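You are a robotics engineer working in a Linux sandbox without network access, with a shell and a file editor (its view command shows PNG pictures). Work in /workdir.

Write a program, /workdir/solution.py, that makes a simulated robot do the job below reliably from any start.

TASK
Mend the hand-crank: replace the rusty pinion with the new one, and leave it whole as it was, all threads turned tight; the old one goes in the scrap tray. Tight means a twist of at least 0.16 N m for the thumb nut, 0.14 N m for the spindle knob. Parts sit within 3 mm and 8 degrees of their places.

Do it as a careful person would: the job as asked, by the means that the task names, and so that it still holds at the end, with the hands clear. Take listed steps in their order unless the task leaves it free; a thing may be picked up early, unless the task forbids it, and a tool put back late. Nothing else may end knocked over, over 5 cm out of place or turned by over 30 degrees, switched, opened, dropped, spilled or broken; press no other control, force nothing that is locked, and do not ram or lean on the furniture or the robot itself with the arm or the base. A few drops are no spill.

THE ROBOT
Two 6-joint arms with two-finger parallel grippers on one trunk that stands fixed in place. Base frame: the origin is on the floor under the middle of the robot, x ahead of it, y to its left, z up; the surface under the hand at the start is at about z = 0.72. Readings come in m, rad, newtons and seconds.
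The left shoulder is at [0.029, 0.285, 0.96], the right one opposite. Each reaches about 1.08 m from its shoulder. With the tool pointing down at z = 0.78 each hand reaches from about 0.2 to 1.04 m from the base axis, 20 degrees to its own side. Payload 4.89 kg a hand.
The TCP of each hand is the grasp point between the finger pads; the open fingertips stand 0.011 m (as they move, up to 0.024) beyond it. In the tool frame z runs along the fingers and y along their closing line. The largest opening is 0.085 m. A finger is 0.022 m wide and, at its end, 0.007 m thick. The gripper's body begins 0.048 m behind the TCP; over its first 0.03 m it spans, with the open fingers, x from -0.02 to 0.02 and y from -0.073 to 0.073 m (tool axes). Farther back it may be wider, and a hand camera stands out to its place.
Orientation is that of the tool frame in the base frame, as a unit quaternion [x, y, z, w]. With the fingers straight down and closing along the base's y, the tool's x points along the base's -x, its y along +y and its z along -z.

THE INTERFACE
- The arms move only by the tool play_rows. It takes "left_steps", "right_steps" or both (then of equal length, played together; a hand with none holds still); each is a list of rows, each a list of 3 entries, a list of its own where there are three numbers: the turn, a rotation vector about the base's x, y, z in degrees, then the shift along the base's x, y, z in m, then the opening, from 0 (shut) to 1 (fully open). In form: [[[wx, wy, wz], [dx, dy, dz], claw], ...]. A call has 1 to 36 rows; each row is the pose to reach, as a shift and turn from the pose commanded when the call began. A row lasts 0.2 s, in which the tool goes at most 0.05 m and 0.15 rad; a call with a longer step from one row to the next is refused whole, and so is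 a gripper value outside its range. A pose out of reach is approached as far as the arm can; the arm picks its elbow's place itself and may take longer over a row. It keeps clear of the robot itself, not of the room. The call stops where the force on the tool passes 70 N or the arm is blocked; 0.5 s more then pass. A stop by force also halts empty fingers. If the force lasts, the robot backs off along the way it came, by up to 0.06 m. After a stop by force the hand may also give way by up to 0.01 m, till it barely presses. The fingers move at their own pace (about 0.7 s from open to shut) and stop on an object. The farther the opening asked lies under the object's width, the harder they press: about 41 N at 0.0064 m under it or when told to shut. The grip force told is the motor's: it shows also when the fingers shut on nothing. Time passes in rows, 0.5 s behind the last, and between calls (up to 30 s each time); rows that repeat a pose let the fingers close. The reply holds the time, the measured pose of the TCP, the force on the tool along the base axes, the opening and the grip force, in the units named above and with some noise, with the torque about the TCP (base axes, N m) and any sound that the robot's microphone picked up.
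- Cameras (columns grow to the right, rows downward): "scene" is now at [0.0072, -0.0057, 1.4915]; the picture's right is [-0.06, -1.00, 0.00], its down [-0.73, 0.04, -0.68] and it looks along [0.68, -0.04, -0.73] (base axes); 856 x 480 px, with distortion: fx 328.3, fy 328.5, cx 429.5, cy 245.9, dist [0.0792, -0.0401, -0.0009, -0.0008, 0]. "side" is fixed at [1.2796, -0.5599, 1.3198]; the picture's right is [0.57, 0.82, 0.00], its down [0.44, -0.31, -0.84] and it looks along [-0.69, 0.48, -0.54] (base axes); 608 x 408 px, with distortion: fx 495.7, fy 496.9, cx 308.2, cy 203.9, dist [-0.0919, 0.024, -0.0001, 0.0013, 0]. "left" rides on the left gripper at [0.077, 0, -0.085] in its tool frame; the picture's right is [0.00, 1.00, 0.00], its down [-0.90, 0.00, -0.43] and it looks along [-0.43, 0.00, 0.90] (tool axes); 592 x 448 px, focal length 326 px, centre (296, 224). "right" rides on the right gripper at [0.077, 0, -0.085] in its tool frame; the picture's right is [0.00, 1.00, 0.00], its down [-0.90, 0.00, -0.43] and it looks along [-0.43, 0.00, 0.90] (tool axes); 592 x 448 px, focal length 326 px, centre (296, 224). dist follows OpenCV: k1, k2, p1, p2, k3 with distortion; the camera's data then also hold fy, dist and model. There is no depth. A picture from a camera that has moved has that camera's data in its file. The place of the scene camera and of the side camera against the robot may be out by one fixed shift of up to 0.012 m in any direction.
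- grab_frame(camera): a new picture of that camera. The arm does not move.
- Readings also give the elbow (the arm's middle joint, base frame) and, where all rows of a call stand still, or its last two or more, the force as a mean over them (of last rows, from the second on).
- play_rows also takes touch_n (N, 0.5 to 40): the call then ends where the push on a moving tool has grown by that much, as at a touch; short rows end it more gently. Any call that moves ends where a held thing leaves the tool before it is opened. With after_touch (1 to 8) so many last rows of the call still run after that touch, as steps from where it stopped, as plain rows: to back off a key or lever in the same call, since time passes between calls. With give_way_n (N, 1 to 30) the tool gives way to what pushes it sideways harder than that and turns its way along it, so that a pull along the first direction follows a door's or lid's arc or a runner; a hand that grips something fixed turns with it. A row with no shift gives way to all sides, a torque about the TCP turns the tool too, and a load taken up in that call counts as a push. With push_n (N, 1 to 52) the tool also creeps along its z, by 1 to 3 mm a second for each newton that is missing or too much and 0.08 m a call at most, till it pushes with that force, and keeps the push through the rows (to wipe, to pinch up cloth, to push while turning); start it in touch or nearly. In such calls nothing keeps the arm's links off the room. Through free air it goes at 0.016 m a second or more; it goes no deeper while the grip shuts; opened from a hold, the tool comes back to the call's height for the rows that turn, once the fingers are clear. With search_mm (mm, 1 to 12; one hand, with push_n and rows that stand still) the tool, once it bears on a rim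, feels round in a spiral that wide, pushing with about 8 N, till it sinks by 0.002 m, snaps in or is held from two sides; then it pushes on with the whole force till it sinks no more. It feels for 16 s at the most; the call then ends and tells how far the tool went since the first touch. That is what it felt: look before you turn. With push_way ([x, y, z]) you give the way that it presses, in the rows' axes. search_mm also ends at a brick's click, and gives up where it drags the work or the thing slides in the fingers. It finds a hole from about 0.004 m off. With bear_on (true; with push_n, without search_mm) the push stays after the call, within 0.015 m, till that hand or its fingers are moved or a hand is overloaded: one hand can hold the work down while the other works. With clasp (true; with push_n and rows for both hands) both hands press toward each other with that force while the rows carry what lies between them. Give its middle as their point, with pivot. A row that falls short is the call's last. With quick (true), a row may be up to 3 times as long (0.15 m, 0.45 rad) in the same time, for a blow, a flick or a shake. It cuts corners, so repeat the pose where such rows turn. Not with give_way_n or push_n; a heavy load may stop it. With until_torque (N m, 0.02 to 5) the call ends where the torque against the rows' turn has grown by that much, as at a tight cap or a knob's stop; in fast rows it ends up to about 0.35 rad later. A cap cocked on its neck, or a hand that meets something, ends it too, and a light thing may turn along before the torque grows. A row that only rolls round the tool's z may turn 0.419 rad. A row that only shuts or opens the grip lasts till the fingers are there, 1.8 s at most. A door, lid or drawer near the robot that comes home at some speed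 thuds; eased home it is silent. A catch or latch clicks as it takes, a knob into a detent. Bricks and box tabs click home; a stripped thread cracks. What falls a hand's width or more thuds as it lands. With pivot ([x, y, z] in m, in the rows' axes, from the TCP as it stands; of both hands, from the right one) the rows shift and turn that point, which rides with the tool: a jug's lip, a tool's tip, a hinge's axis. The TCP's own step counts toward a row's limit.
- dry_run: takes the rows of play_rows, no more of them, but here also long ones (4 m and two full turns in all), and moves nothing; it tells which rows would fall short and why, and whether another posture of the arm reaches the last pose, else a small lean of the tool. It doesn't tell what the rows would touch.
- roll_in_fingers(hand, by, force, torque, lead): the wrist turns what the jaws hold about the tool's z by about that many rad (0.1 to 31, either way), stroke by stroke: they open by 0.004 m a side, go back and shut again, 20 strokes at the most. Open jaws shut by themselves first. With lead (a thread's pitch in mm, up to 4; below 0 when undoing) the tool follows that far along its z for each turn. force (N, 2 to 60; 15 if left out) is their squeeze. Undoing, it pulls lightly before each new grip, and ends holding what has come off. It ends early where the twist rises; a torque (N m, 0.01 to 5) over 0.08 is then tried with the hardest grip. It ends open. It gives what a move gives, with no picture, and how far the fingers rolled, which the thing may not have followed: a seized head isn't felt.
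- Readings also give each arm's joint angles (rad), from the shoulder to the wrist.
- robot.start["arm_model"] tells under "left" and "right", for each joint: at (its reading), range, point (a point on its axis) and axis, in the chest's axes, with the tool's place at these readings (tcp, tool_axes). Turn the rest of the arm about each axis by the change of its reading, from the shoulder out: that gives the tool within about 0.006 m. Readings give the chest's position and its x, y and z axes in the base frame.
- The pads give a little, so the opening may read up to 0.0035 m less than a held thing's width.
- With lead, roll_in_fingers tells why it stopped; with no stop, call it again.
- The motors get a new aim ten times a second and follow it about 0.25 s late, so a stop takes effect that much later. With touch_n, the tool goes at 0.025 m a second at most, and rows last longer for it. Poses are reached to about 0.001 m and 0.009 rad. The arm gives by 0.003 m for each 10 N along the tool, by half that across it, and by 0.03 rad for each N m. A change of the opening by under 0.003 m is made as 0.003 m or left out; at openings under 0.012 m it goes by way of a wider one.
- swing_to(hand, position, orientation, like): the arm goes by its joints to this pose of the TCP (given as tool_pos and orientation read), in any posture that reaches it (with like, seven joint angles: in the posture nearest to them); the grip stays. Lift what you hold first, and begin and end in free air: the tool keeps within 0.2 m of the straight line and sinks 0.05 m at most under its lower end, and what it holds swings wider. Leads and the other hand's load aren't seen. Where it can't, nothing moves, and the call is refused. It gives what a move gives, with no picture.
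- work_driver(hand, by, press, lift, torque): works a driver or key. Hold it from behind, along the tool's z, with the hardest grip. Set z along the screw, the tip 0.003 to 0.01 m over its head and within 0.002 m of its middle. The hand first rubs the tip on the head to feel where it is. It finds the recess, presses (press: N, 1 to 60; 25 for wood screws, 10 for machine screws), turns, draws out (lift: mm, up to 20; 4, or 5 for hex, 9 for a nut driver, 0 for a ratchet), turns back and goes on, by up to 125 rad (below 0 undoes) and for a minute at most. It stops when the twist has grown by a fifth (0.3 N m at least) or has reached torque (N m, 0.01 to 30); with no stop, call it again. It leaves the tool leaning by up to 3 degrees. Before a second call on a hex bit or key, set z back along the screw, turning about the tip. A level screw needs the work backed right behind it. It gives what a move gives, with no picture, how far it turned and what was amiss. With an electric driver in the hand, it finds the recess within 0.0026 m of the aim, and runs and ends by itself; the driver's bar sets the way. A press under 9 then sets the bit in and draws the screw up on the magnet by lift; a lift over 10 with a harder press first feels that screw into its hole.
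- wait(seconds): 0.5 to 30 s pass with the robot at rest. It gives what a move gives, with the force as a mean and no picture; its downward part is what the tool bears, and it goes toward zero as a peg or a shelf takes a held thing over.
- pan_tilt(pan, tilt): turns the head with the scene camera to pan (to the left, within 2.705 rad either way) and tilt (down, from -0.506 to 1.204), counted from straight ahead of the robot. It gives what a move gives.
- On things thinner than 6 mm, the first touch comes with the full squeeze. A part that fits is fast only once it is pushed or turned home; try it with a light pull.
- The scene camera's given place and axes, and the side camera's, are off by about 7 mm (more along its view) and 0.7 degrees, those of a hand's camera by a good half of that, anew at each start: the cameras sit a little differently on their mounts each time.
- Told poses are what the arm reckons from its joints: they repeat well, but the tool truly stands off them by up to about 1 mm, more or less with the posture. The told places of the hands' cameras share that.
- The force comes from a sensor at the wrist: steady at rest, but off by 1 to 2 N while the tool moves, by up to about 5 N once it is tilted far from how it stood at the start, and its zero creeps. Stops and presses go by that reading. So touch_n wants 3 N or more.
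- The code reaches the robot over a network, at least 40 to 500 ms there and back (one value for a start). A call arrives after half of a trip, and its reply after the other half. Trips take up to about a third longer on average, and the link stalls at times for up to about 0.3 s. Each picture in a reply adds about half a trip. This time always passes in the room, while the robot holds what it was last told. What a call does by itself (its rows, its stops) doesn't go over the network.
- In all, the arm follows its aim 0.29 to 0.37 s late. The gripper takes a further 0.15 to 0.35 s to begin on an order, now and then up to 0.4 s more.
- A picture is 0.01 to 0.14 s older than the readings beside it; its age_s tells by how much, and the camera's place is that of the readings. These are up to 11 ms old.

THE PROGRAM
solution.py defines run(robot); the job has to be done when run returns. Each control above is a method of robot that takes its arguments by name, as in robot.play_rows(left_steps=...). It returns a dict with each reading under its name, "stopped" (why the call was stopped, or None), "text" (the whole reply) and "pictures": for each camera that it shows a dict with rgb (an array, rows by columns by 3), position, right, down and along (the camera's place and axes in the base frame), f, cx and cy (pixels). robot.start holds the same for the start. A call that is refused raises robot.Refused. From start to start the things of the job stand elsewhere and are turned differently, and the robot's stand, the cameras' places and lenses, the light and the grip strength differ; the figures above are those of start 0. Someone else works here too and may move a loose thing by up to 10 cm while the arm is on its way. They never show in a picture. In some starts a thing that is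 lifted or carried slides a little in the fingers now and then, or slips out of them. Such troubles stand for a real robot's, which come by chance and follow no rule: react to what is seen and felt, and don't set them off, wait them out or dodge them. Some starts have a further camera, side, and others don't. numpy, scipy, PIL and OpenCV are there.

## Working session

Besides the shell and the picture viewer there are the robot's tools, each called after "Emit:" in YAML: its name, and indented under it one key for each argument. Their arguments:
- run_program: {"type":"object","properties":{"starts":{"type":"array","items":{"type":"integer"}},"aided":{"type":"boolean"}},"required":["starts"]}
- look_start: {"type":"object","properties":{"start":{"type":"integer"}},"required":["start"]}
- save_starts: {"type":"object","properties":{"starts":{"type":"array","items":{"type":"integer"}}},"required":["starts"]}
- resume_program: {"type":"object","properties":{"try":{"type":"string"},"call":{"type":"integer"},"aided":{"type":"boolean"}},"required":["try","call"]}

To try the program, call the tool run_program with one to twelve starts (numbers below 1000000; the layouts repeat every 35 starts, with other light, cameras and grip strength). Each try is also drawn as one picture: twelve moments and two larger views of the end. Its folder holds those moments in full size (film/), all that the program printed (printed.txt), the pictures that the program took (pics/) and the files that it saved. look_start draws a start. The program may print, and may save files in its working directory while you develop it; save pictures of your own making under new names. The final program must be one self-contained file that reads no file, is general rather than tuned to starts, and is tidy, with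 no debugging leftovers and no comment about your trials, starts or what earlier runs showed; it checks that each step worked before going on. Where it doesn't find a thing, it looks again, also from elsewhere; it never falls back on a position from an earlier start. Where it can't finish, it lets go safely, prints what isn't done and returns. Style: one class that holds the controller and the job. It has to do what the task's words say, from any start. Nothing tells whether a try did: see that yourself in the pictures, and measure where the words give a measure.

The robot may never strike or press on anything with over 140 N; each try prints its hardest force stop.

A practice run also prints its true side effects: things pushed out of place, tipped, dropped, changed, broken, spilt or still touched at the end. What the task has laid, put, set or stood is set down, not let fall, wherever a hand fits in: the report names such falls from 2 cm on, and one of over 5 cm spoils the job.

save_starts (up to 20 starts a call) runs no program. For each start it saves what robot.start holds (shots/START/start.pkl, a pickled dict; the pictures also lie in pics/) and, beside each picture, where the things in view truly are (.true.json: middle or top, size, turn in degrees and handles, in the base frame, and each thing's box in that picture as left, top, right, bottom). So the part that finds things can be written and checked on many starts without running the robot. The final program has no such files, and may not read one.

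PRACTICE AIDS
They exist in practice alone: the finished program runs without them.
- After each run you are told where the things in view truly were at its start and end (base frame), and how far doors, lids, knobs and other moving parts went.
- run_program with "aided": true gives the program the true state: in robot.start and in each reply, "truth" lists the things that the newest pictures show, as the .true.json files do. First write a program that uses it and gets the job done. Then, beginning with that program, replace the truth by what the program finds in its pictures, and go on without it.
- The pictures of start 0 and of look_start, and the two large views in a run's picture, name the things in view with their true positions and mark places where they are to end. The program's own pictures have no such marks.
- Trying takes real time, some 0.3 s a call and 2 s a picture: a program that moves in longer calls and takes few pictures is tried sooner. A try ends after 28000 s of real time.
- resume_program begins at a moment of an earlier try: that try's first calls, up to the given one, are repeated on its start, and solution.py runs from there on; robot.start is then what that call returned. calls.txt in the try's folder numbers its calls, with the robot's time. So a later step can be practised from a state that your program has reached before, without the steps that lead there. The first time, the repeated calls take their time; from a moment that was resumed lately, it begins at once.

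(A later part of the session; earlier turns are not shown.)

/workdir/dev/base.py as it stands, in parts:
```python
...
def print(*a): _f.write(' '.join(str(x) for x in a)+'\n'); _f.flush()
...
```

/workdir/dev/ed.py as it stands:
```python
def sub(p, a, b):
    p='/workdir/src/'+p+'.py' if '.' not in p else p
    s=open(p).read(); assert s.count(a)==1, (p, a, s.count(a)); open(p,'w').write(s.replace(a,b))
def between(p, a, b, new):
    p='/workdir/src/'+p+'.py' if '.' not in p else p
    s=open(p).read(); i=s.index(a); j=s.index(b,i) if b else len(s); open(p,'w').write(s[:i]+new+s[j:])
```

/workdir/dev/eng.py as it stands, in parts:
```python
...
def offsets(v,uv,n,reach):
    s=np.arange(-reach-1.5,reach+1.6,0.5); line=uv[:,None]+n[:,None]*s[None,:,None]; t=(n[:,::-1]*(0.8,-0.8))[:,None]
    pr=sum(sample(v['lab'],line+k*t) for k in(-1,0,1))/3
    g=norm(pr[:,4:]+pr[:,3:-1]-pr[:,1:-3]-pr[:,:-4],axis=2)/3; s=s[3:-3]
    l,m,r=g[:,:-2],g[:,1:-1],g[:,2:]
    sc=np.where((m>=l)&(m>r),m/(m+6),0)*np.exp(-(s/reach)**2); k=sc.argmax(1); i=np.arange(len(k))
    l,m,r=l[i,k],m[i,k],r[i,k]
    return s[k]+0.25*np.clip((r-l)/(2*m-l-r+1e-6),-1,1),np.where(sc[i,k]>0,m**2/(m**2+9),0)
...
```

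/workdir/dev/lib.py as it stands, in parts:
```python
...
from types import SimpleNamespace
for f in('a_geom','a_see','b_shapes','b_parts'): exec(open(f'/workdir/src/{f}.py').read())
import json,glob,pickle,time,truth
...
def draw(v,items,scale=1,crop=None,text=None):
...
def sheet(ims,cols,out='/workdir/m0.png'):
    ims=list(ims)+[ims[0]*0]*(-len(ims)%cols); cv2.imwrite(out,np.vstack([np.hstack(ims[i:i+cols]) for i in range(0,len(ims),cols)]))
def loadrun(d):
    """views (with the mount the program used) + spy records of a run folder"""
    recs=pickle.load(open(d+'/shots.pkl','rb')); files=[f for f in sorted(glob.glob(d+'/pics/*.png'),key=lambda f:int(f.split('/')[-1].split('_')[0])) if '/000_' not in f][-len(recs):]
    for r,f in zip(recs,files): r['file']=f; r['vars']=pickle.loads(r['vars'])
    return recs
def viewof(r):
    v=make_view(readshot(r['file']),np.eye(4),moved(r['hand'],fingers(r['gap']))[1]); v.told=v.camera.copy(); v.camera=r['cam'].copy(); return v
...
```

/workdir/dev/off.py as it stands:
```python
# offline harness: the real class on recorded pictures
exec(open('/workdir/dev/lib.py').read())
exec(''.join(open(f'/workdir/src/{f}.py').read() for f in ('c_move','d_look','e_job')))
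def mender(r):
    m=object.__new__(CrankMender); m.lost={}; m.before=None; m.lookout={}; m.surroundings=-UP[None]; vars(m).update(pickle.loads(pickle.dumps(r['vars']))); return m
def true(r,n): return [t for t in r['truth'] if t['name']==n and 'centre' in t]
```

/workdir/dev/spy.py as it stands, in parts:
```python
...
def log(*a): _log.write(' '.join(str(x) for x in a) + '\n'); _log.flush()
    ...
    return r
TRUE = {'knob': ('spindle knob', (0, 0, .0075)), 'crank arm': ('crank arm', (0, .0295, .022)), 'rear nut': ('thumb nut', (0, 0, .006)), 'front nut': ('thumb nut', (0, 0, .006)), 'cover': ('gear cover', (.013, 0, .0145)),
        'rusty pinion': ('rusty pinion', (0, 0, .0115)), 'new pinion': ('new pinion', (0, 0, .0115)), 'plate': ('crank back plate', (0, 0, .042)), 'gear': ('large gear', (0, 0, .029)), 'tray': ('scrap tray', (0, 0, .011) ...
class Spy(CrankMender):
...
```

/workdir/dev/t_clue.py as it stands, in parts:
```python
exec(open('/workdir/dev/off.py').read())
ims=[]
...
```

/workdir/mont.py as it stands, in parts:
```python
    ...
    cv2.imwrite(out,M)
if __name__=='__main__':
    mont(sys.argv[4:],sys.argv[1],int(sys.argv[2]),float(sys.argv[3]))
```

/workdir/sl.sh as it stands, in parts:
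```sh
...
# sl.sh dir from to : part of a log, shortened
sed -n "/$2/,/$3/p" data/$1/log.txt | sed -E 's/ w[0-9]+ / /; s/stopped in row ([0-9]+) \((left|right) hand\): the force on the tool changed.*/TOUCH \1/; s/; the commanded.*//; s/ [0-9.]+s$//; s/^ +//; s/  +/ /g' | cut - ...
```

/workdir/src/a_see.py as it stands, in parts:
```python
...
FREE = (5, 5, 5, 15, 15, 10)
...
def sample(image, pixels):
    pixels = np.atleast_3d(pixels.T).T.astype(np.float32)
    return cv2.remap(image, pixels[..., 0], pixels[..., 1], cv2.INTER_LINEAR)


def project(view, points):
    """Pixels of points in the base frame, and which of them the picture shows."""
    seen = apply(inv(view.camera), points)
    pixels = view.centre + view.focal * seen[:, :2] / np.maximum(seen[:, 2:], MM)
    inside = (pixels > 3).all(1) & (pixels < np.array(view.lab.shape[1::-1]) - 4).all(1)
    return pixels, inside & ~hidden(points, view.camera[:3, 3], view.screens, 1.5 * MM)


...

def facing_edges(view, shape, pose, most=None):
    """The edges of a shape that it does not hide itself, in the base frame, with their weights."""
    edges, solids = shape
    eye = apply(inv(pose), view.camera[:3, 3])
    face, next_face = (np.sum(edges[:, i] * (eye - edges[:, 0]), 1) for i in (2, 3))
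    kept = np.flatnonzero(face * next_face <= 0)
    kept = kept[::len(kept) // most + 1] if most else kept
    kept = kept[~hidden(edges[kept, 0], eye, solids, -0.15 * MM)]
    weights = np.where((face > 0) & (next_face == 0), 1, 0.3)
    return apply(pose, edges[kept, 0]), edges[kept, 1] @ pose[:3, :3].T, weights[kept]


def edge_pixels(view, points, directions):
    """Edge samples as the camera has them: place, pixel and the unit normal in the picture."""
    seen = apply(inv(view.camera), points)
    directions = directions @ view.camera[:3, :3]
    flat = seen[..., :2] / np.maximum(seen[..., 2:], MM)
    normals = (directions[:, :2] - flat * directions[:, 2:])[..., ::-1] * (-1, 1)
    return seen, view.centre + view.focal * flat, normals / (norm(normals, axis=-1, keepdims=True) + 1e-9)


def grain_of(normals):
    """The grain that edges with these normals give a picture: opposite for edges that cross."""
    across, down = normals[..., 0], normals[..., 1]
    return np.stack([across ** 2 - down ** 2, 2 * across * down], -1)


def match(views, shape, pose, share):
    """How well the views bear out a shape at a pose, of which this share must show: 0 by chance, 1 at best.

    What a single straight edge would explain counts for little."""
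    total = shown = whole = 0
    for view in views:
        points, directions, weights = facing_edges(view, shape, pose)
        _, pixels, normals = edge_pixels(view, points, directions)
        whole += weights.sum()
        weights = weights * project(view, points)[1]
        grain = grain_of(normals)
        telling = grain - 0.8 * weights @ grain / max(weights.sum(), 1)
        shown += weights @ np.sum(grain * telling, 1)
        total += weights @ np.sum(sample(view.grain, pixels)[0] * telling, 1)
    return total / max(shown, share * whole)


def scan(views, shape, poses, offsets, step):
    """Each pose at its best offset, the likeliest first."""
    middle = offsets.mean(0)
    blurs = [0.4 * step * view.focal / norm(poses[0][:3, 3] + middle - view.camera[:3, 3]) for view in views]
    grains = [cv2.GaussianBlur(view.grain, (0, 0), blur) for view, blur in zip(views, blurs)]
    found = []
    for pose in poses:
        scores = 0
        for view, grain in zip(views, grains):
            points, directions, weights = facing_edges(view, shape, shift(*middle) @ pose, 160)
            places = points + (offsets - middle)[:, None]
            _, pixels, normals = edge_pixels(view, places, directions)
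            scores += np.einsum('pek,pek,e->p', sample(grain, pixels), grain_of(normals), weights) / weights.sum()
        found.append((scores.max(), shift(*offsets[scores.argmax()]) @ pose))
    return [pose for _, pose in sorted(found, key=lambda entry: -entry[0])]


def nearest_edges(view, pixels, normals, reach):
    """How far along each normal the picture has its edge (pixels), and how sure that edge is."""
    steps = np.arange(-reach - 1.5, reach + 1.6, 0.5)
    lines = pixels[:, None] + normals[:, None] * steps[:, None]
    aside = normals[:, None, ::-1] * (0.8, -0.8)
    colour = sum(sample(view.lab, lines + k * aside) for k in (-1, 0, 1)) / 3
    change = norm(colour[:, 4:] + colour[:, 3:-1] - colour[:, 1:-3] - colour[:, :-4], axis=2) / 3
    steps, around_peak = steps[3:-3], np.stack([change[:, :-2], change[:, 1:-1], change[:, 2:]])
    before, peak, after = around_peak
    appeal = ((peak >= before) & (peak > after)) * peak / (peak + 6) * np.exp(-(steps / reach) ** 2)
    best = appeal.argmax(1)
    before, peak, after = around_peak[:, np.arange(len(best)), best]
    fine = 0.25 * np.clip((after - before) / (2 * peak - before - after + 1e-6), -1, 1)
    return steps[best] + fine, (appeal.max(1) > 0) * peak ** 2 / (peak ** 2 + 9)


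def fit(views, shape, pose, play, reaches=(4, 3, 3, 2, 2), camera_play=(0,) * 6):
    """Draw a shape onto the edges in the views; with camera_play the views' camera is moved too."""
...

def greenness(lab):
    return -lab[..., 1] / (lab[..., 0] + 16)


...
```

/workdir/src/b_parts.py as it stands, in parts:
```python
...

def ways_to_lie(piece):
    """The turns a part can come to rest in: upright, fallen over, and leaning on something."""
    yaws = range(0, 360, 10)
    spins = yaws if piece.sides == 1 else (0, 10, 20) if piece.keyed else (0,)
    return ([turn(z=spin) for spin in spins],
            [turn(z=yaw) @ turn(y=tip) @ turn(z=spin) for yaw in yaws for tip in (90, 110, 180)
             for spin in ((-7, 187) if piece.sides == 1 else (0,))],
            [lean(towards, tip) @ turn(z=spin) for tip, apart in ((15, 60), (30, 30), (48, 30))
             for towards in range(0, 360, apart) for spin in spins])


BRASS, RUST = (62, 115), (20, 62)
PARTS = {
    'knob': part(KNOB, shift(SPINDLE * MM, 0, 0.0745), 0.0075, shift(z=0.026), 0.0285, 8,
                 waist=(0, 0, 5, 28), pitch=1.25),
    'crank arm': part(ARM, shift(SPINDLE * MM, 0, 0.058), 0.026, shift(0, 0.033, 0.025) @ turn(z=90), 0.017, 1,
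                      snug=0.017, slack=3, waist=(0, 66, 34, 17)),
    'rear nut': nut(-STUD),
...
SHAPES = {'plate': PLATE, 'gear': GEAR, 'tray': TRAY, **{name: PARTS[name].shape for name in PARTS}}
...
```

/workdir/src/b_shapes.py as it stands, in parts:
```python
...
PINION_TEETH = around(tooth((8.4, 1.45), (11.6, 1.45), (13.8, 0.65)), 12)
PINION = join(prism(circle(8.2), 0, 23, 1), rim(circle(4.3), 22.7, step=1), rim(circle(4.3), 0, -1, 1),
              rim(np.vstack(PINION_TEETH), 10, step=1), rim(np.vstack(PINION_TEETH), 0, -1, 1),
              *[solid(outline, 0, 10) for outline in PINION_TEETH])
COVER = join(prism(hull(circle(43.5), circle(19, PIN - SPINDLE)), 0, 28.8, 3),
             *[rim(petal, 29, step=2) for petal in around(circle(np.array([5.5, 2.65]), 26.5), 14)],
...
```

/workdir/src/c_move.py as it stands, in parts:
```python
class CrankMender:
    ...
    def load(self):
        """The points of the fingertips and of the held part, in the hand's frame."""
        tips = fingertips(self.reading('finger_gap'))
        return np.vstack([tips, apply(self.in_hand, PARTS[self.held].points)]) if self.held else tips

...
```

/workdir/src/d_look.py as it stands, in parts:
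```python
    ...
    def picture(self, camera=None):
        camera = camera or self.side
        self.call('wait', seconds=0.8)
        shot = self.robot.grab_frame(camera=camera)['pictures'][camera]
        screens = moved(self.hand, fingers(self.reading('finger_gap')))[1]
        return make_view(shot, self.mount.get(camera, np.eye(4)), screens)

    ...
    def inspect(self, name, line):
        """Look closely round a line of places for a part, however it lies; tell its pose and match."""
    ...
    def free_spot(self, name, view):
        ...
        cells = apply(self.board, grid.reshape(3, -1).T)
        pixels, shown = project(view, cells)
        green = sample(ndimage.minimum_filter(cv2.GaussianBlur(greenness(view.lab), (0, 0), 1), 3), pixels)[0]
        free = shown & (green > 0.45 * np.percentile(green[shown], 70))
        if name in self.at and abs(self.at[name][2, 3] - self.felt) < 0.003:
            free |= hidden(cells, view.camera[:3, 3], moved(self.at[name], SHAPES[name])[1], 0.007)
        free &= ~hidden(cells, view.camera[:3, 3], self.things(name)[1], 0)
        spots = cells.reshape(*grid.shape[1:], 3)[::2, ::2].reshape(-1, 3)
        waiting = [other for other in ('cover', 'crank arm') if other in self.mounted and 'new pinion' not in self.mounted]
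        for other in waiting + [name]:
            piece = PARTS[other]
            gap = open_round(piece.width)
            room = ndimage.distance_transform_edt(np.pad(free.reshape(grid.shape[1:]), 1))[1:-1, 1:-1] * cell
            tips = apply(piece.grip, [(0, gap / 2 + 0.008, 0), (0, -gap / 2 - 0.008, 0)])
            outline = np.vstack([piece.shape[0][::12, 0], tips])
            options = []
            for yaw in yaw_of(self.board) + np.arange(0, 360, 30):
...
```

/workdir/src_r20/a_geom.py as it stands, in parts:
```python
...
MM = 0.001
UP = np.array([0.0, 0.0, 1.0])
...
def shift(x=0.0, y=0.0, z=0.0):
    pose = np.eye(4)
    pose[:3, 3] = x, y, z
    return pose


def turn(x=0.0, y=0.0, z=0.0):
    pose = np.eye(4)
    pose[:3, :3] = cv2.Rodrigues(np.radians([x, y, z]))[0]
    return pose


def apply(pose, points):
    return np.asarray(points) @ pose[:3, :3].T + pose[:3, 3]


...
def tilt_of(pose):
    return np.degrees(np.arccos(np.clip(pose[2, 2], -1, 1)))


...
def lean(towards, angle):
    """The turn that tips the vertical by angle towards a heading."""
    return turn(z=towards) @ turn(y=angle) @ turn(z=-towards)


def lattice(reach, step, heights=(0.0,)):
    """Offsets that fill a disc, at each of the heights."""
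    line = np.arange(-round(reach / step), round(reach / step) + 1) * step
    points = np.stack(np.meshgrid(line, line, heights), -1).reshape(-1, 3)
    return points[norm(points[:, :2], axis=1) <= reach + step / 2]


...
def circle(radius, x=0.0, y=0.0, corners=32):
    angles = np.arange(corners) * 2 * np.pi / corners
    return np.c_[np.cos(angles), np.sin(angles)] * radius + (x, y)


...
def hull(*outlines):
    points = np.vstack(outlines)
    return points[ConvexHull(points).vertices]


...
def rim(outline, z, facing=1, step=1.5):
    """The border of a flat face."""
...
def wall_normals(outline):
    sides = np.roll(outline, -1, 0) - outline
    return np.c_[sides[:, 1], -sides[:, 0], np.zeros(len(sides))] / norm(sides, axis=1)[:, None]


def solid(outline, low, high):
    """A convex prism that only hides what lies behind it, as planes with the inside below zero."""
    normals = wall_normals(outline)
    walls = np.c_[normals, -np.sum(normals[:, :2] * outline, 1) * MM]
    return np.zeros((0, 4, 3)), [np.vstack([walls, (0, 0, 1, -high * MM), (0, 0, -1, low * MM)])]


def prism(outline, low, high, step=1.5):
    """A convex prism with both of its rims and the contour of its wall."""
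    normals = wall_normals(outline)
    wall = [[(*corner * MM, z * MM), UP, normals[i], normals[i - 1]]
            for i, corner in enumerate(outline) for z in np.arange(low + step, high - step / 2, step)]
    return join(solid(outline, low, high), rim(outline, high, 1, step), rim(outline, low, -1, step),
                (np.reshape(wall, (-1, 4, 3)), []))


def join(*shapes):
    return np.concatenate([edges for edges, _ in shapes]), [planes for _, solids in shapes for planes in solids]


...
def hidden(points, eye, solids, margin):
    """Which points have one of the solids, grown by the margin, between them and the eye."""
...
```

```bash
cd /workdir && cat > dev/episodes.py <<'E'
exec(open('/workdir/dev/off.py').read())
import re
TN={'knob':'spindle knob','crank arm':'crank arm','rear nut':'thumb nut','front nut':'thumb nut','cover':'gear cover','rusty pinion':'rusty pinion','new pinion':'new pinion'}
def lost_truth(r,n):
    m=r['vars']; c=true(r,TN[n])
    if 'nut' in n:
        o='rear nut' if n=='front nut' else 'front nut'
        p=m['at'].get(o) if o not in m['mounted'] else m['at']['plate']@m['mounted'][o]
        c=[t for t in c if p is None or norm(np.array(t['centre'][:2])-p[:2,3])>.006]
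    return c[0] if c else None
def episodes(d):
    L=open(d+'/log.txt').read().split('\n'); out=[]; cur=None
    for l in L:
        if l.startswith('STEP'):
            w=l.split(None,2); cur=dict(step=w[1],name=w[2] if len(w)>2 else 'new pinion',pics=[],troubles=[],lost=False); out.append(cur)
        elif 'PIC' in l:
            cur['pics'].append(int(l.split()[1])); cur['lost']|='LOST '+cur['name'] in l
        elif l.startswith('TROUBLE'): cur['troubles'].append((cur['pics'][-1] if cur['pics'] else 0,l[8:].replace('the '+cur['name']+' ','')))
    return [e for e in out if e['lost'] and (e['step']!='prepare' or e['troubles']) or e['troubles']]
if __name__=='__main__' and len(sys.argv)>1:
  for d in sys.argv[1:]:
    R=loadrun(d)
    for e in episodes(d):
        if not e['pics']: continue
        st=[]
        for i in e['pics']:
            t=lost_truth(R[i],e['name'])
            if t and (not st or norm(np.subtract(t['centre'],st[-1][1]['centre']))>.006): st.append((i,t))
        pl=R[e['pics'][-1]]['vars']['at']['plate']
        print(d.split('/')[-1],e['step'][:5],e['name'],' '.join('#%d(%d %d %d)t%d'%(i,*np.round(apply(inv(pl),t['centre'])*1000),t['tilt']) for i,t in st[:4]),'|',', '.join('%d %s'%(i,x[:22]) for i,x in e['troubles'][:4]))
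E
python3 dev/episodes.py data/r21/{2,4,5,7,8,9,10,13,14,16,19,23}
```

```text
2 _tria new pinion #35(-137 -108 11)t0 | 36 the cover has slipped 
2 take_ knob #51(-13 0 90)t0 #64(29 39 24)t115 | 63 is not between the fin, 67 the hand has no room o, 68 the hand has no room o, 69 the hand has no room o
2 take_ front nut #73(46 -105 6)t180 | 
2 take_ crank arm #80(-14 36 78)t25 #99(-13 -122 22)t0 | 98 has been stood up, 105 has been stood up
2 take_ cover #124(-12 0 73)t8 | 128 the plate is nowhere t, 133 the plate is nowhere t, 138 the plate is nowhere t, 143 the plate is nowhere t
4 prepa new pinion #0(-235 -97 10)t0 | 30 is nowhere to be seen, 51 is nowhere to be seen, 72 is nowhere to be seen, 93 is nowhere to be seen
5 take_ knob #44(-65 -36 18)t0 #59(-154 -99 7)t0 | 
5 take_ front nut #63(-110 -80 6)t0 | 
5 take_ crank arm #70(-26 -101 13)t86 #92(-296 -135 13)t86 #111(-60 -128 22)t0 | 91 has been stood up, 110 has been stood up
5 take_ cover #135(1 -1 46)t7 #153(-202 -1 14)t0 | 
5 take_ new pinion #157(-75 -73 12)t110 | 177 is nowhere to be seen, 207 is nowhere to be seen, 240 is nowhere to be seen, 270 is nowhere to be seen
5 take_ rusty pinion #273(35 0 27)t0 #284(-174 -153 11)t0 | 
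7 take_ knob #43(40 -10 52)t0 #61(150 -12 7)t0 | 
7 take_ front nut #65(90 -30 17)t0 #71(136 -81 6)t0 | 
7 take_ crank arm #75(-17 38 75)t33 #96(28 -117 22)t0 | 
7 take_ cover #99(0 3 45)t6 #107(-175 64 14)t0 | 
7 take_ new pinion #111(14 -9 37)t0 #117(-138 -79 11)t0 | 
7 take_ rusty pinion #120(-80 -49 21)t95 | 140 is nowhere to be seen, 164 is nowhere to be seen, 191 is nowhere to be seen, 212 is nowhere to be seen
8 take_ front nut #23(71 -1 51)t0 #25(-140 -120 11)t90 #89(122 -79 6)t0 #90(126 -14 6)t0 | 24 has slipped out of the, 48 is nowhere to be seen, 72 is nowhere to be seen, 88 has been stood up
8 take_ knob #120(-13 0 90)t0 #138(40 99 13)t90 | 138 is not where it was, 151 the hand has no room o, 152 the hand has no room o, 153 the hand has no room o
8 take_ front nut #157(72 0 57)t0 #162(121 -78 6)t0 | 
8 take_ crank arm #166(-117 65 13)t86 #185(-217 -67 22)t0 | 184 has been stood up, 189 something is in the wa, 191 something is in the wa, 193 something is in the wa
8 take_ cover #196(-14 114 24)t164 | 217 cannot be taken as it , 218 cannot be taken as it , 219 cannot be taken as it , 220 cannot be taken as it 
9 take_ knob #43(-79 -39 18)t0 #67(-75 -107 7)t0 | 
9 take_ front nut #71(47 -1 51)t0 #77(-141 -134 6)t0 | 
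9 take_ crank arm #81(-63 -31 56)t38 #85(-234 -157 22)t0 | 84 has been stood up, 89 something is in the wa, 91 something is in the wa, 93 something is in the wa
9 take_ cover #96(-41 -9 54)t37 #107(-206 -3 14)t0 | 
9 take_ new pinion #111(2 -181 4)t0 #117(-137 -67 11)t0 | 
9 take_ rusty pinion #120(35 0 27)t0 #131(-314 -34 11)t0 | 
10 take_ knob #54(-36 -30 52)t0 | 77 is nowhere to be seen, 101 is nowhere to be seen, 125 is nowhere to be seen, 146 is nowhere to be seen
10 take_ front nut #150(71 1 57)t0 #155(-177 -213 6)t0 | 
10 take_ crank arm #159(-14 37 78)t27 #172(-84 -143 22)t0 | 171 has been stood up
10 take_ cover #196(-71 -43 37)t30 #205(-225 -114 14)t0 | 
10 take_ new pinion #209(23 -150 12)t110 | 235 is nowhere to be seen, 262 is nowhere to be seen, 277 is nowhere to be seen, 292 is nowhere to be seen
10 take_ rusty pinion #295(71 -32 22)t110 | 312 is nowhere to be seen, 339 is nowhere to be seen, 374 is nowhere to be seen, 395 is nowhere to be seen
13 take_ knob #43(-12 1 90)t0 | 59 has not come off its t, 73 has not come off its t, 84 has not come off its t, 98 has not come off its t
13 take_ front nut #102(145 -52 6)t0 | 
13 take_ crank arm #109(65 56 42)t36 | 144 is nowhere to be seen, 180 is nowhere to be seen, 202 is not between the fin, 224 is not between the fin
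13 take_ cover #227(0 0 31)t0 #247(188 66 14)t0 | 
13 take_ new pinion #251(-36 -22 37)t0 #257(-207 -32 11)t0 | 
13 take_ rusty pinion #260(154 1 11)t110 | 286 is nowhere to be seen, 319 is nowhere to be seen, 349 is nowhere to be seen, 376 is nowhere to be seen
14 _tria new pinion #32(-150 30 11)t0 | 34 the cover does not go 
14 _drop knob #44(115 -204 7)t0 #45(154 -252 7)t0 #53(115 -203 7)t0 | 45 is not where it was, 52 has been stood up
14 take_ knob #59(31 -100 13)t90 #81(-144 -26 7)t0 | 80 has been stood up
14 take_ front nut #88(71 0 57)t0 #93(-208 30 6)t0 | 
14 take_ crank arm #97(-1 72 47)t45 | 125 something is in the wa, 126 something is in the wa, 127 something is in the wa, 128 something is in the wa
14 _drop cover #129(-1 1 31)t0 | 130 something is in the wa, 132 something is in the wa, 134 something is in the wa, 136 something is in the wa
14 take_ new pinion #140(-126 121 12)t109 | 172 is nowhere to be seen, 205 is nowhere to be seen, 229 is nowhere to be seen, 253 is nowhere to be seen
14 _drop rusty pinion  | 254 the hand has no room o, 255 the hand has no room o, 256 the hand has no room o, 257 the hand has no room o
16 take_ knob #44(23 -9 52)t0 #68(144 -17 7)t0 | 
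16 take_ front nut #72(71 1 57)t0 | 76 has not come off its t, 84 has not come off its t, 92 has not come off its t, 112 has not come off its t
16 take_ crank arm #116(72 -117 13)t86 #138(-220 -88 22)t0 | 137 has been stood up, 142 something is in the wa, 144 something is in the wa, 146 something is in the wa
16 take_ cover #149(-87 6 35)t26 | 153 the plate is nowhere t, 158 the plate is nowhere t, 163 the plate is nowhere t, 168 the plate is nowhere t
19 take_ knob #44(-38 -33 52)t0 #68(-100 -109 7)t0 | 
19 take_ front nut #72(71 0 57)t0 | 88 has not come off its t, 105 has not come off its t, 116 has not come off its t, 124 has not come off its t
19 take_ crank arm #128(51 -9 31)t174 | 160 is nowhere to be seen, 193 is nowhere to be seen, 223 is nowhere to be seen, 245 something is in the wa
19 take_ cover #248(-107 -5 32)t18 | 269 cannot be taken as it , 270 cannot be taken as it , 271 cannot be taken as it , 272 cannot be taken as it 
23 take_ crank arm #20(-13 31 78)t6 | 20 the hand has no room o, 21 the hand has no room o, 22 the hand has no room o, 23 the hand has no room o
```

```bash
cd /workdir && cat > dev/mkset.py <<'E'
import sys; DIRS=sys.argv[2:]; OUT=sys.argv[1]; sys.argv=sys.argv[:1]
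exec(open('/workdir/dev/episodes.py').read())
S=[]
for d in DIRS:
    R=loadrun(d); L=open(d+'/log.txt').read().split('\n'); pics=[]; name=None; cur=None
    for l in L:
        if l.startswith('STEP'): w=l.split(None,2); name=w[2] if len(w)>2 else 'cover' if 'trial' in l else 'new pinion'
        if 'PIC' in l:
            i=int(l.split()[1]); pics=(pics if cur is None else [])+[i] if 'look_round' in l else []; cur=None
        if 'locate inspect' in l:
            g=re.search(r'\((\S+) (\S+) (\S+) y(\S+) t(\S+)\) q=(\S+)',l); x=list(map(float,g.groups()))
            if cur is None:
                pics=pics[-3:]; t=next((t for t in (lost_truth(R[i],name) for i in pics) if t),None)
                cur=dict(d=d,name=name,pics=pics,truth=t,res=[],recs=[{k:v for k,v in R[i].items() if k!='truth'} for i in pics]); S.append(cur)
            cur['res'].append(x)
for s in S:
    big=PARTS[s['name']].sides==1; s['at']=np.array(s['res'][0][:3])*MM+PARTS[s['name']].middle*(0,0,1)
    if big: s['at']=apply(shift(*np.array(s['res'][0][:3])*MM)@turn(z=s['res'][0][3]),PARTS[s['name']].middle)
    s['pos']=bool(s['truth']) and norm(s['at'][:2]-s['truth']['centre'][:2])<(.05 if big else .02) and abs(s['at'][2]-s['truth']['centre'][2])<(.05 if big else .025)
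P=[];N=[]
for s in S:
    Q=P if s['pos'] else N; c=np.array(s['truth']['centre']) if s['pos'] else s['at']; s['c']=c
    if not any(o['d']==s['d'] and o['name']==s['name'] and norm(o['c']-c)<(.004 if s['pos'] else .02) for o in Q): Q.append(s)
pickle.dump((P,N),open(OUT,'wb')); print(len(P),len(N))
for k,s in enumerate(P): print(k,s['d'].split('/')[-1],s['name'].split()[-1],s['pics'][0],len(s['pics']),'t%d'%s['truth']['tilt'],' '.join('%d:%.2f'%(x[4],x[5]) for x in s['res']),end=' | ' if k%2==0 else '\n')
E
python3 dev/mkset.py data/set21.pkl data/r21/{2,4,5,7,8,9,10,13,14,16,19,23}
```

```text
74 231
0 2 pinion 12 3 t0 0:0.64 178:0.28 15:0.42 | 1 2 cover 38 3 t0 0:0.85
2 2 knob 52 3 t0 1:0.41 176:0.32 4:0.40 | 3 2 nut 74 3 t180 0:0.80 179:0.71 1:0.80
4 2 arm 81 3 t25 1:0.31 86:0.17 47:0.21 | 5 2 arm 100 3 t0 0:0.34 177:0.27 12:0.51
6 4 pinion 21 3 t0 1:0.10 84:0.16 52:0.15 | 7 5 pinion 12 3 t0 0:0.63 179:0.27 17:0.37
8 5 knob 45 3 t0 0:0.43 177:0.33 2:0.43 | 9 5 nut 64 3 t0 0:0.87 179:0.55 0:0.87
10 5 arm 74 3 t86 2:0.11 87:0.52 29:0.26 | 11 5 arm 93 3 t86 0:0.15 86:0.47 47:0.17
12 5 arm 112 3 t0 0:0.37 177:0.35 14:0.47 | 13 5 cover 137 3 t7 2:0.42 177:0.55 13:0.49
14 5 pinion 158 3 t110 5:0.23 108:0.14 30:0.24 | 15 5 pinion 277 3 t0 0:0.47 178:0.23 11:0.28
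16 7 pinion 11 3 t0 0:0.66 178:0.25 13:0.45 | 17 7 knob 44 3 t0 2:0.43 178:0.38 4:0.44
18 7 nut 66 3 t0 0:0.88 178:0.59 0:0.88 | 19 7 arm 76 3 t33 3:0.23 113:0.16 14:0.24
20 7 cover 100 3 t6 1:0.43 176:0.46 13:0.47 | 21 7 pinion 112 3 t0 0:0.66 89:0.15 17:0.41
22 7 pinion 121 3 t95 4:0.11 88:0.17 30:0.17 | 23 8 pinion 11 3 t0 0:0.67 178:0.25 15:0.41
24 8 nut 26 3 t90 7:0.34 174:0.29 20:0.37 | 25 8 nut 100 3 t0 0:0.87 179:0.58 0:0.87
26 8 knob 130 3 t0 1:0.42 113:0.43 4:0.42 | 27 8 knob 140 3 t90 2:0.26 89:0.42 18:0.30
28 8 nut 158 3 t0 0:0.87 179:0.59 1:0.88 | 29 8 arm 167 3 t86 1:0.18 86:0.49 29:0.22
30 8 arm 186 3 t0 2:0.42 179:0.40 12:0.56 | 31 8 cover 206 3 t164 4:0.13 178:0.36 49:0.08
32 9 pinion 11 3 t0 0:0.66 178:0.30 15:0.40 | 33 9 knob 50 3 t0 1:0.55 178:0.42 1:0.54
34 9 nut 72 3 t0 0:0.88 179:0.59 0:0.88 | 35 9 arm 82 3 t38 1:0.29 89:0.15 32:0.57
36 9 arm 86 3 t0 3:0.41 177:0.34 9:0.62 | 37 9 cover 102 3 t37 1:0.23 179:0.40 34:0.68
38 9 pinion 112 3 t0 0:0.61 177:0.27 16:0.38 | 39 9 pinion 124 3 t0 0:0.49 89:0.15 12:0.33
40 10 pinion 22 3 t0 0:0.66 178:0.26 14:0.39 | 41 10 knob 55 3 t0 3:0.36 171:0.32 3:0.36
42 10 nut 151 3 t0 1:0.82 178:0.53 1:0.82 | 43 10 arm 160 3 t27 2:0.31 179:0.21 13:0.27
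44 10 arm 173 3 t0 2:0.34 178:0.38 11:0.51 | 45 10 cover 197 3 t30 2:0.24 176:0.52 30:0.36
46 10 pinion 210 3 t110 4:0.10 108:0.14 47:0.12 | 47 10 pinion 296 3 t110 4:0.34 93:0.14 16:0.19
48 13 pinion 11 3 t0 0:0.67 77:0.15 18:0.39 | 49 13 knob 53 3 t0 2:0.45 178:0.36 3:0.46
50 13 nut 103 3 t0 0:0.91 179:0.61 0:0.91 | 51 13 arm 113 3 t36 2:0.19 169:0.21 14:0.26
52 13 cover 228 3 t0 1:0.39 178:0.39 13:0.48 | 53 13 pinion 252 3 t0 0:0.59 108:0.21 12:0.38
54 13 pinion 261 3 t110 3:0.14 110:0.18 13:0.15 | 55 14 pinion 11 3 t0 0:0.68 179:0.25 15:0.42
56 14 knob 50 3 t0 1:0.64 174:0.56 2:0.65 | 57 14 knob 54 3 t0 1:0.68 176:0.52 1:0.69
58 14 knob 60 3 t90 6:0.32 88:0.46 31:0.34 | 59 14 knob 82 3 t0 0:0.68 178:0.52 1:0.67
60 14 nut 89 3 t0 0:0.92 179:0.61 0:0.92 | 61 14 arm 98 3 t45 1:0.26 87:0.21 17:0.37
62 14 pinion 147 3 t109 1:0.11 88:0.15 31:0.14 | 63 16 pinion 12 3 t0 0:0.68 179:0.26 15:0.39
64 16 knob 45 3 t0 1:0.39 176:0.30 2:0.42 | 65 16 nut 73 3 t0 1:0.84 178:0.52 1:0.84
66 16 arm 120 3 t86 1:0.12 124:0.23 28:0.12 | 67 16 arm 139 3 t0 3:0.41 179:0.38 13:0.57
68 19 pinion 12 3 t0 0:0.69 111:0.12 17:0.39 | 69 19 knob 45 3 t0 1:0.45 179:0.36 1:0.45
70 19 nut 85 3 t0 0:0.89 179:0.57 0:0.90 | 71 19 arm 129 3 t174 3:0.14 108:0.15 28:0.29
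72 19 cover 249 3 t18 0:0.14 109:0.34 48:0.26 | 73 23 pinion 12 3 t28 2:0.19 77:0.23 27:0.63
```

```bash
cd /workdir && cat > dev/showset.py <<'E'
exec(open('/workdir/dev/off.py').read())
def crop(v,c,r,size,items=()):
    px=project(v,np.array([c]))[0][0]; R=r*v.focal/norm(c-v.camera[:3,3]); k=size/2/R
    w=SimpleNamespace(**vars(v)); w.rgb=(255*(v.rgb/255.)**.75).astype(np.uint8)
    return cv2.getRectSubPix(draw(w,items,k) if items else cv2.resize(w.rgb[:,:,::-1],None,fx=k,fy=k,interpolation=cv2.INTER_CUBIC),(size,size),tuple((px+.5)*k-.5))
if __name__=='__main__' and len(sys.argv)>2:
    P,N=pickle.load(open(sys.argv[1],'rb')); ims=[]
    for k in map(int,sys.argv[2:]):
        s=P[k]
        for r in s['recs']:
            im=crop(viewof(r),s['c'],.075 if PARTS[s['name']].sides==1 else .026,170); cv2.putText(im,str(k),(3,14),0,.5,(0,255,255)); ims.append(im)
    sheet(ims,6)
E
python3 dev/showset.py data/set21.pkl 14 22 46 47 54 62 6 24 27 58 3 41
```

```text
(no output)
```

View /workdir/m0.png

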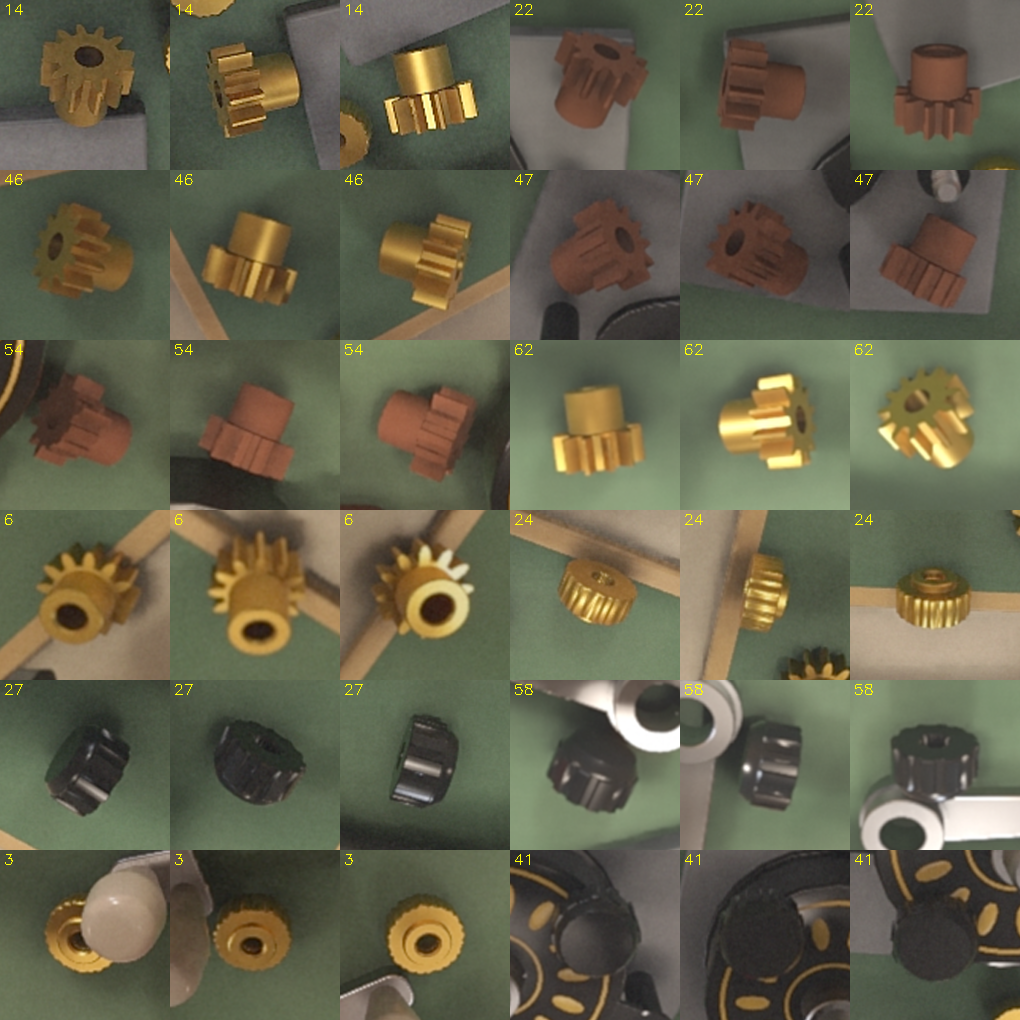

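```bash
cd /workdir && python3 dev/showset.py data/set21.pkl 4 19 10 5 35 51 61 71 13 20 31 37 45 72
```

```text
(no output)
```

View /workdir/m0.png

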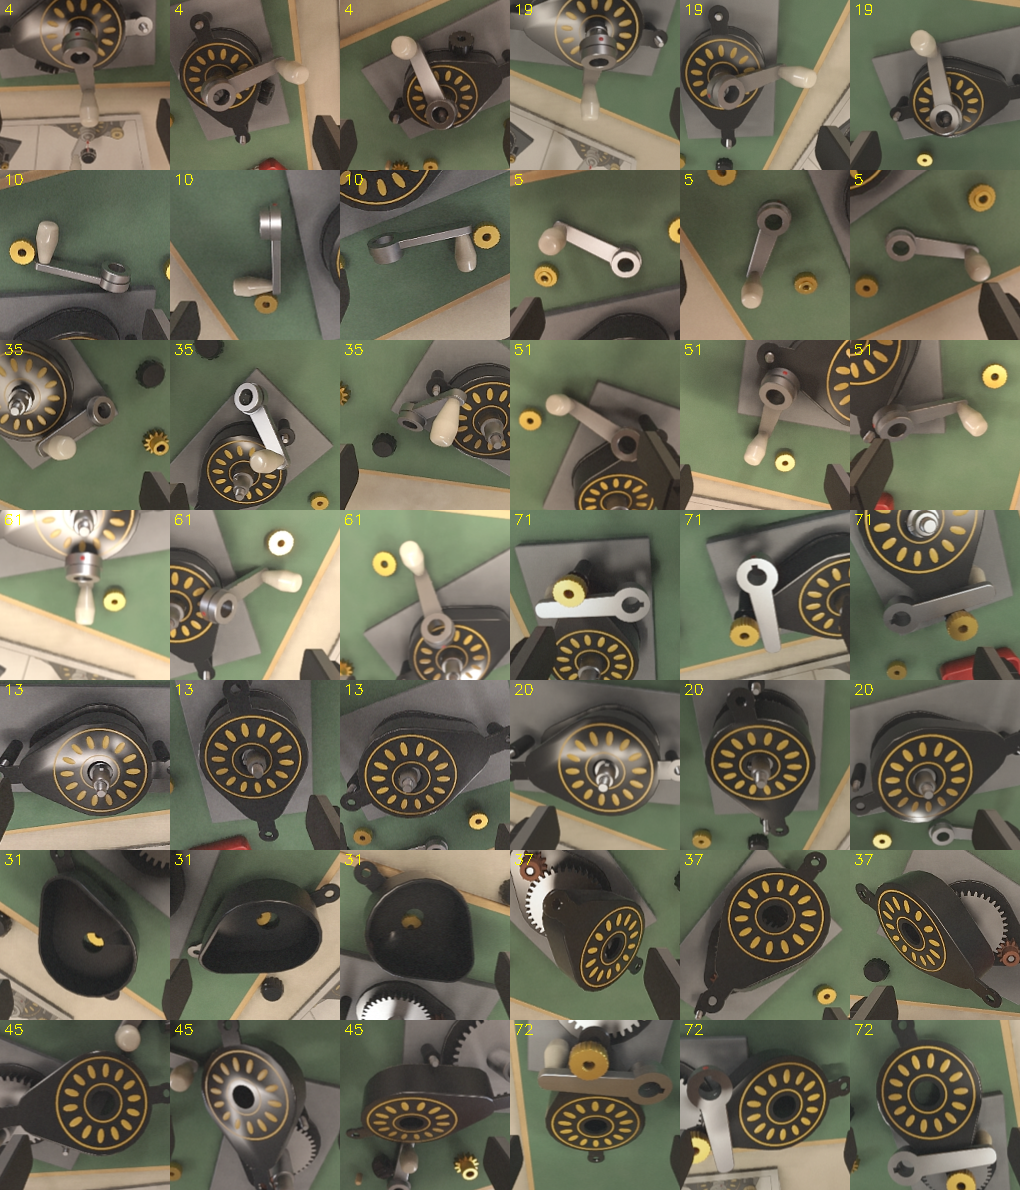

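```bash
cd /workdir && cat > /tmp/e.py <<'E'
exec(open('/workdir/dev/ed.py').read())
between('a_see','def facing_edges','def grain_of','''def facing_edges(view, shape, pose, most=None):
    """The edges of a shape that it does not hide itself, in the base frame, with their weights.

    Edges seen end on count for less, as do those in the shade of upright walls."""
    edges, solids = shape
    eye = apply(inv(pose), view.camera[:3, 3])
    face, next_face = (np.einsum('ij,ij->i', edges[:, i], eye - edges[:, 0]) for i in (2, 3))
    edges = edges[face * next_face <= 0]
    edges = edges[::len(edges) // most + 1] if most else edges
    edges = edges[~hidden(edges[:, 0], eye, solids, -0.15 * MM)]
    rays = edges[:, 0] - eye
    end_on = np.sum(rays * edges[:, 1], 1) / norm(rays, axis=1)
    shaded = (edges[:, 2] @ pose[2, :3] < -0.7) | (np.abs(edges[:, 1] @ pose[2, :3]) > 0.9)
    return apply(pose, edges[:, 0]), edges[:, 1] @ pose[:3, :3].T, np.where(shaded, 0.3, 1) * np.sqrt(1 - end_on ** 2)


def edge_pixels(view, points, directions):
    """Edge samples as the camera has them: place, pixel and the unit normal in the picture."""
    seen = apply(inv(view.camera), points)
    directions = directions @ view.camera[:3, :3]
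    flat = seen[:, :2] / np.maximum(seen[:, 2:], MM)
    normals = (directions[:, :2] - flat * directions[:, 2:])[:, ::-1] * (-1, 1)
    return seen, view.centre + view.focal * flat, normals / (norm(normals, axis=1, keepdims=True) + 1e-9)


''')
between('a_see','def grain_of','def match','''def grain_of(normals):
    """The grain that edges with these normals give a picture: opposite for edges that cross."""
    across, down = normals.T
    return np.c_[across ** 2 - down ** 2, 2 * across * down]


def telling(grain, weights):
    """A shape's weighted grain, less most of what a single straight edge would give too."""
    return weights[:, None] * (grain - 0.8 * weights @ grain / max(weights.sum(), 1))


''')
between('a_see','def match','def nearest_edges','''def match(views, shape, pose, share):
    """How well the views bear out a shape at a pose, of which this share must show: 0 by chance, 1 at best."""
    total = shown = whole = 0
    for view in views:
        points, directions, weights = facing_edges(view, shape, pose)
        _, pixels, normals = edge_pixels(view, points, directions)
        wanted = telling(grain_of(normals), weights * project(view, points)[1])
        whole += weights.sum()
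        shown += np.sum(grain_of(normals) * wanted)
        total += np.sum(sample(view.grain, pixels)[0] * wanted)
    return total / max(shown, share * whole)


def scan(views, shape, poses, offsets, step):
    """Each pose at its best offset, the likeliest first."""
    middle = offsets.mean(0)
    scores = np.zeros((len(poses), len(offsets)))
    for view in views:
        blur = 0.4 * step * view.focal / norm(poses[0][:3, 3] + middle - view.camera[:3, 3])
        grain = cv2.GaussianBlur(view.grain, (0, 0), blur)
        moves = np.float32((offsets - middle) @ view.camera[:3, :3]).T[:, :, None]
        for pose, score in zip(poses, scores):
            points, directions, weights = facing_edges(view, shape, shift(*middle) @ pose, 200)
            seen, _, normals = edge_pixels(view, points, directions)
            x, y, depth = moves + np.float32(seen).T[:, None]
            scale = float(view.focal) / np.maximum(depth, MM)
            found = cv2.remap(grain, x * scale + float(view.centre[0]), y * scale + float(view.centre[1]),
                              cv2.INTER_LINEAR)
            wanted = telling(grain_of(normals), weights)
            score += found.reshape(len(offsets), -1) @ np.float32(wanted).ravel() / np.sum(grain_of(normals) * wanted)
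    return [shift(*offsets[scores[i].argmax()]) @ poses[i] for i in np.argsort(-scores.max(1))]


''')
sub('a_see','def greenness','''def discover(views, shape, middle, turns, places, step):
    """As locate, for a shape that is free every way: with its middle near one of the places, in any of the turns."""
    points = shape[0][:, 0]
    nudges = np.vstack([np.zeros(3), np.eye(3), -np.eye(3)]) * np.degrees(1 / norm(points - middle, axis=1).max())
    found = []
    for pose in scan(views, shape, [lying @ shift(*-middle) for lying in turns], places, step)[:10]:
        for size in step * np.array([1, 0.7, 0.5, 0.35]):
            near = [pose @ shift(*middle) @ turn(*size * nudge) @ shift(*-middle) for nudge in nudges]
            pose = scan(views, shape, near, lattice(size, size / 2, np.linspace(-size, size, 5)), size)[0]
        pose = fit(views, shape, pose, FREE)
        found.append((pose, match(views, shape, pose, 0.3)))
    return max(found, key=lambda entry: entry[1])


def greenness''')
between('b_shapes','PINION = ','COVER = ','''PINION = join(prism(circle(8.2), 0, 23, 1), rim(circle(4.3), 22.7, step=1), rim(circle(4.3), 0, -1, 1),
              rim(np.vstack(PINION_TEETH), 10, step=1), rim(np.vstack(PINION_TEETH), 0, -1, 1),
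              ribs(circle(13.8, corners=12), 0, 10), *[solid(outline, 0, 10) for outline in PINION_TEETH])
'''.replace("prism(circle(8.2), 0, 23, 1)","prism(circle(8.2), 9, 23, 1), solid(circle(8.4), 0, 10)"))
between('b_shapes','ARM = ','KNOB = ','''ARM = join(prism(circle(15.1), 0, 7.6), prism(circle(13.1), 7, 16.2), rim(circle(7.7), 16.2), rim(circle(7.7), 0, -1),
           prism(hull(circle(8.8), circle(6.8, 0, 67)), 0.3, 6.9),
           wall(circle(6.5, 0, 66), 7, 20), wall(circle(8.5, 0, 66), 24, 42), rim(circle(8.5, 0, 66), 42, step=3))
''')
between('a_geom','def prism','def join','''def wall(outline, low, high, step=1.5):
    """A convex prism of which only the contour of its wall shows."""
    normals = wall_normals(outline)
    edges = [[(*corner * MM, z * MM), UP, normals[i], normals[i - 1]]
             for i, corner in enumerate(outline) for z in np.arange(low + step, high - step / 2, step)]
    return np.reshape(edges, (-1, 4, 3)), solid(outline, low, high)[1]


def ribs(outline, low, high):
    """Upright edges at the corners of an outline, which show from every side."""
    return wall(outline, low, high)[0] * np.array([1, 1, 0, 0])[:, None], []


def prism(outline, low, high, step=1.5):
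    return join(wall(outline, low, high, step), rim(outline, high, 1, step), rim(outline, low, -1, step))


''')
between('b_parts','def ways_to_lie','BRASS, RUST','''def ways_to_lie(piece):
    """The turns a part can come to rest in: upright, upside down, on its side, and leaning on something."""
    yaws = range(0, 360, 12)
    spins = yaws if piece.sides == 1 else (0, 10, 20) if piece.keyed else (0,)
    return ([turn(z=spin) for spin in spins],
            [turn(y=180) @ turn(z=spin) for spin in spins],
            [turn(z=yaw) @ turn(y=tip) @ turn(z=spin) for yaw in yaws for tip in (90, 110)
             for spin in ((-7, 187) if piece.sides == 1 else spins)],
            [lean(towards, tip) @ turn(z=spin) for tip, apart in ((15, 60), (30, 30), (45, 20))
             for towards in range(0, 360, apart) for spin in spins])


''')
E
python3 /tmp/e.py
cat > dev/t_find.py <<'E'
import os; os.environ['OPENBLAS_NUM_THREADS']='1'
import sys; A=sys.argv[1:]; sys.argv=sys.argv[:1]
exec(open('/workdir/dev/showset.py').read()); cv2.setNumThreads(1)
P,N=pickle.load(open(A[0],'rb'))
def one(k):
    s=P[k] if k>=0 else N[-k]; rng=np.random.default_rng(abs(k)); m=mender(s['recs'][0]); piece=PARTS[s['name']]; big=piece.sides==1
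    V=[viewof(r) for r in s['recs']]; m.look_round=lambda *a:V
    c=s['c']+np.r_[rng.uniform(-1,1,2)*(.02 if big else .005),0]; low=max(m.felt,c[2]-rng.uniform(.01,.04) if big else c[2]-rng.uniform(.004,.012))
    line=lattice(0,1,np.arange(6)*.003)+(*c[:2],low); res=[]
    def spy(*a):
        r=_d(*a); res.append(r); return r
    global discover; discover=spy; t=time.time(); p,q=m.inspect(s['name'],line); discover=_d
    txt=' '.join('%d:%.2f'%(tilt_of(a),b) for a,b in res).replace('0.','.')
    if k<0: return k,q,'%d %s %s'%(k,s['name'].split()[-1],txt),p
    mid=np.array({'crank arm':(0,.0295,.022),'cover':(.013,0,.0145)}.get(s['name'],piece.middle))
    e=norm(apply(p,mid)-s['c'])*1000 if p is not None else 99; bad=p is None or e>3 or abs(tilt_of(p)-s['truth']['tilt'])>6
    return k,q,'%s%d %s t%d e%.1f %s %.0fs'%('BAD '*bool(bad),k,s['name'].split()[-1],s['truth']['tilt'],e,txt,time.time()-t),p
_d=discover
import multiprocessing as mp
ks=eval(A[1]); out=mp.Pool(2).map(one,ks,1); pickle.dump(out,open('/tmp/out.pkl','wb'))
for i,o in enumerate(out): print(o[2],end=' | ' if i%2==0 else '\n')
if len(A)>2:
    ims=[]
    for k,q,t,p in out:
        s=P[k] if k>=0 else N[-k]
        for r in s['recs']:
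            im=crop(viewof(r),s['c'],.06 if PARTS[s['name']].sides==1 else .022,200,[(SHAPES[s['name']],p)] if p is not None else []); cv2.putText(im,'%d %.2f'%(k,q),(3,14),0,.5,(0,255,255)); ims.append(im)
    sheet(ims,6)
E
time python3 dev/t_find.py data/set21.pkl "[14,22,46,47,54,62,6,73,0,15,24,27,58,3,9,41,2,26,56,4,19,10,66,5,35,51,61,71,13,31,37,45,72,52]"
```

```text
14 pinion t110 e0.8  4s | 22 pinion t95 e1.3  3s
46 pinion t110 e0.9  3s | 47 pinion t110 e1.6  3s
54 pinion t110 e2.3  3s | 62 pinion t109 e0.4  4s
6 pinion t0 e1.6  3s | 73 pinion t28 e1.2  3s
0 pinion t0 e0.6  3s | 15 pinion t0 e1.0  3s
24 nut t90 e1.0  1s | 27 knob t90 e0.9  1s
58 knob t90 e0.8  1s | BAD 3 nut t180 e3.0  1s
9 nut t0 e0.7  1s | 41 knob t0 e1.1  1s
2 knob t0 e1.0  1s | 26 knob t0 e0.8  1s
56 knob t0 e0.2  1s | BAD 4 arm t25 e50.7  8s
BAD 19 arm t33 e4.3  8s | 10 arm t86 e1.0  3s
66 arm t86 e0.7  2s | BAD 5 arm t0 e4.8  8s
BAD 35 arm t38 e59.2  8s | BAD 51 arm t36 e37.6  8s
BAD 61 arm t45 e34.4  9s | BAD 71 arm t174 e36.5  8s
BAD 13 cover t7 e30.3  12s | BAD 31 cover t164 e12.8  12s
BAD 37 cover t37 e24.2  12s | BAD 45 cover t30 e20.0  12s
BAD 72 cover t18 e20.7  12s | BAD 52 cover t0 e27.0  11s
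real	1m34.251s
user	2m54.745s
sys	0m0.379s
```

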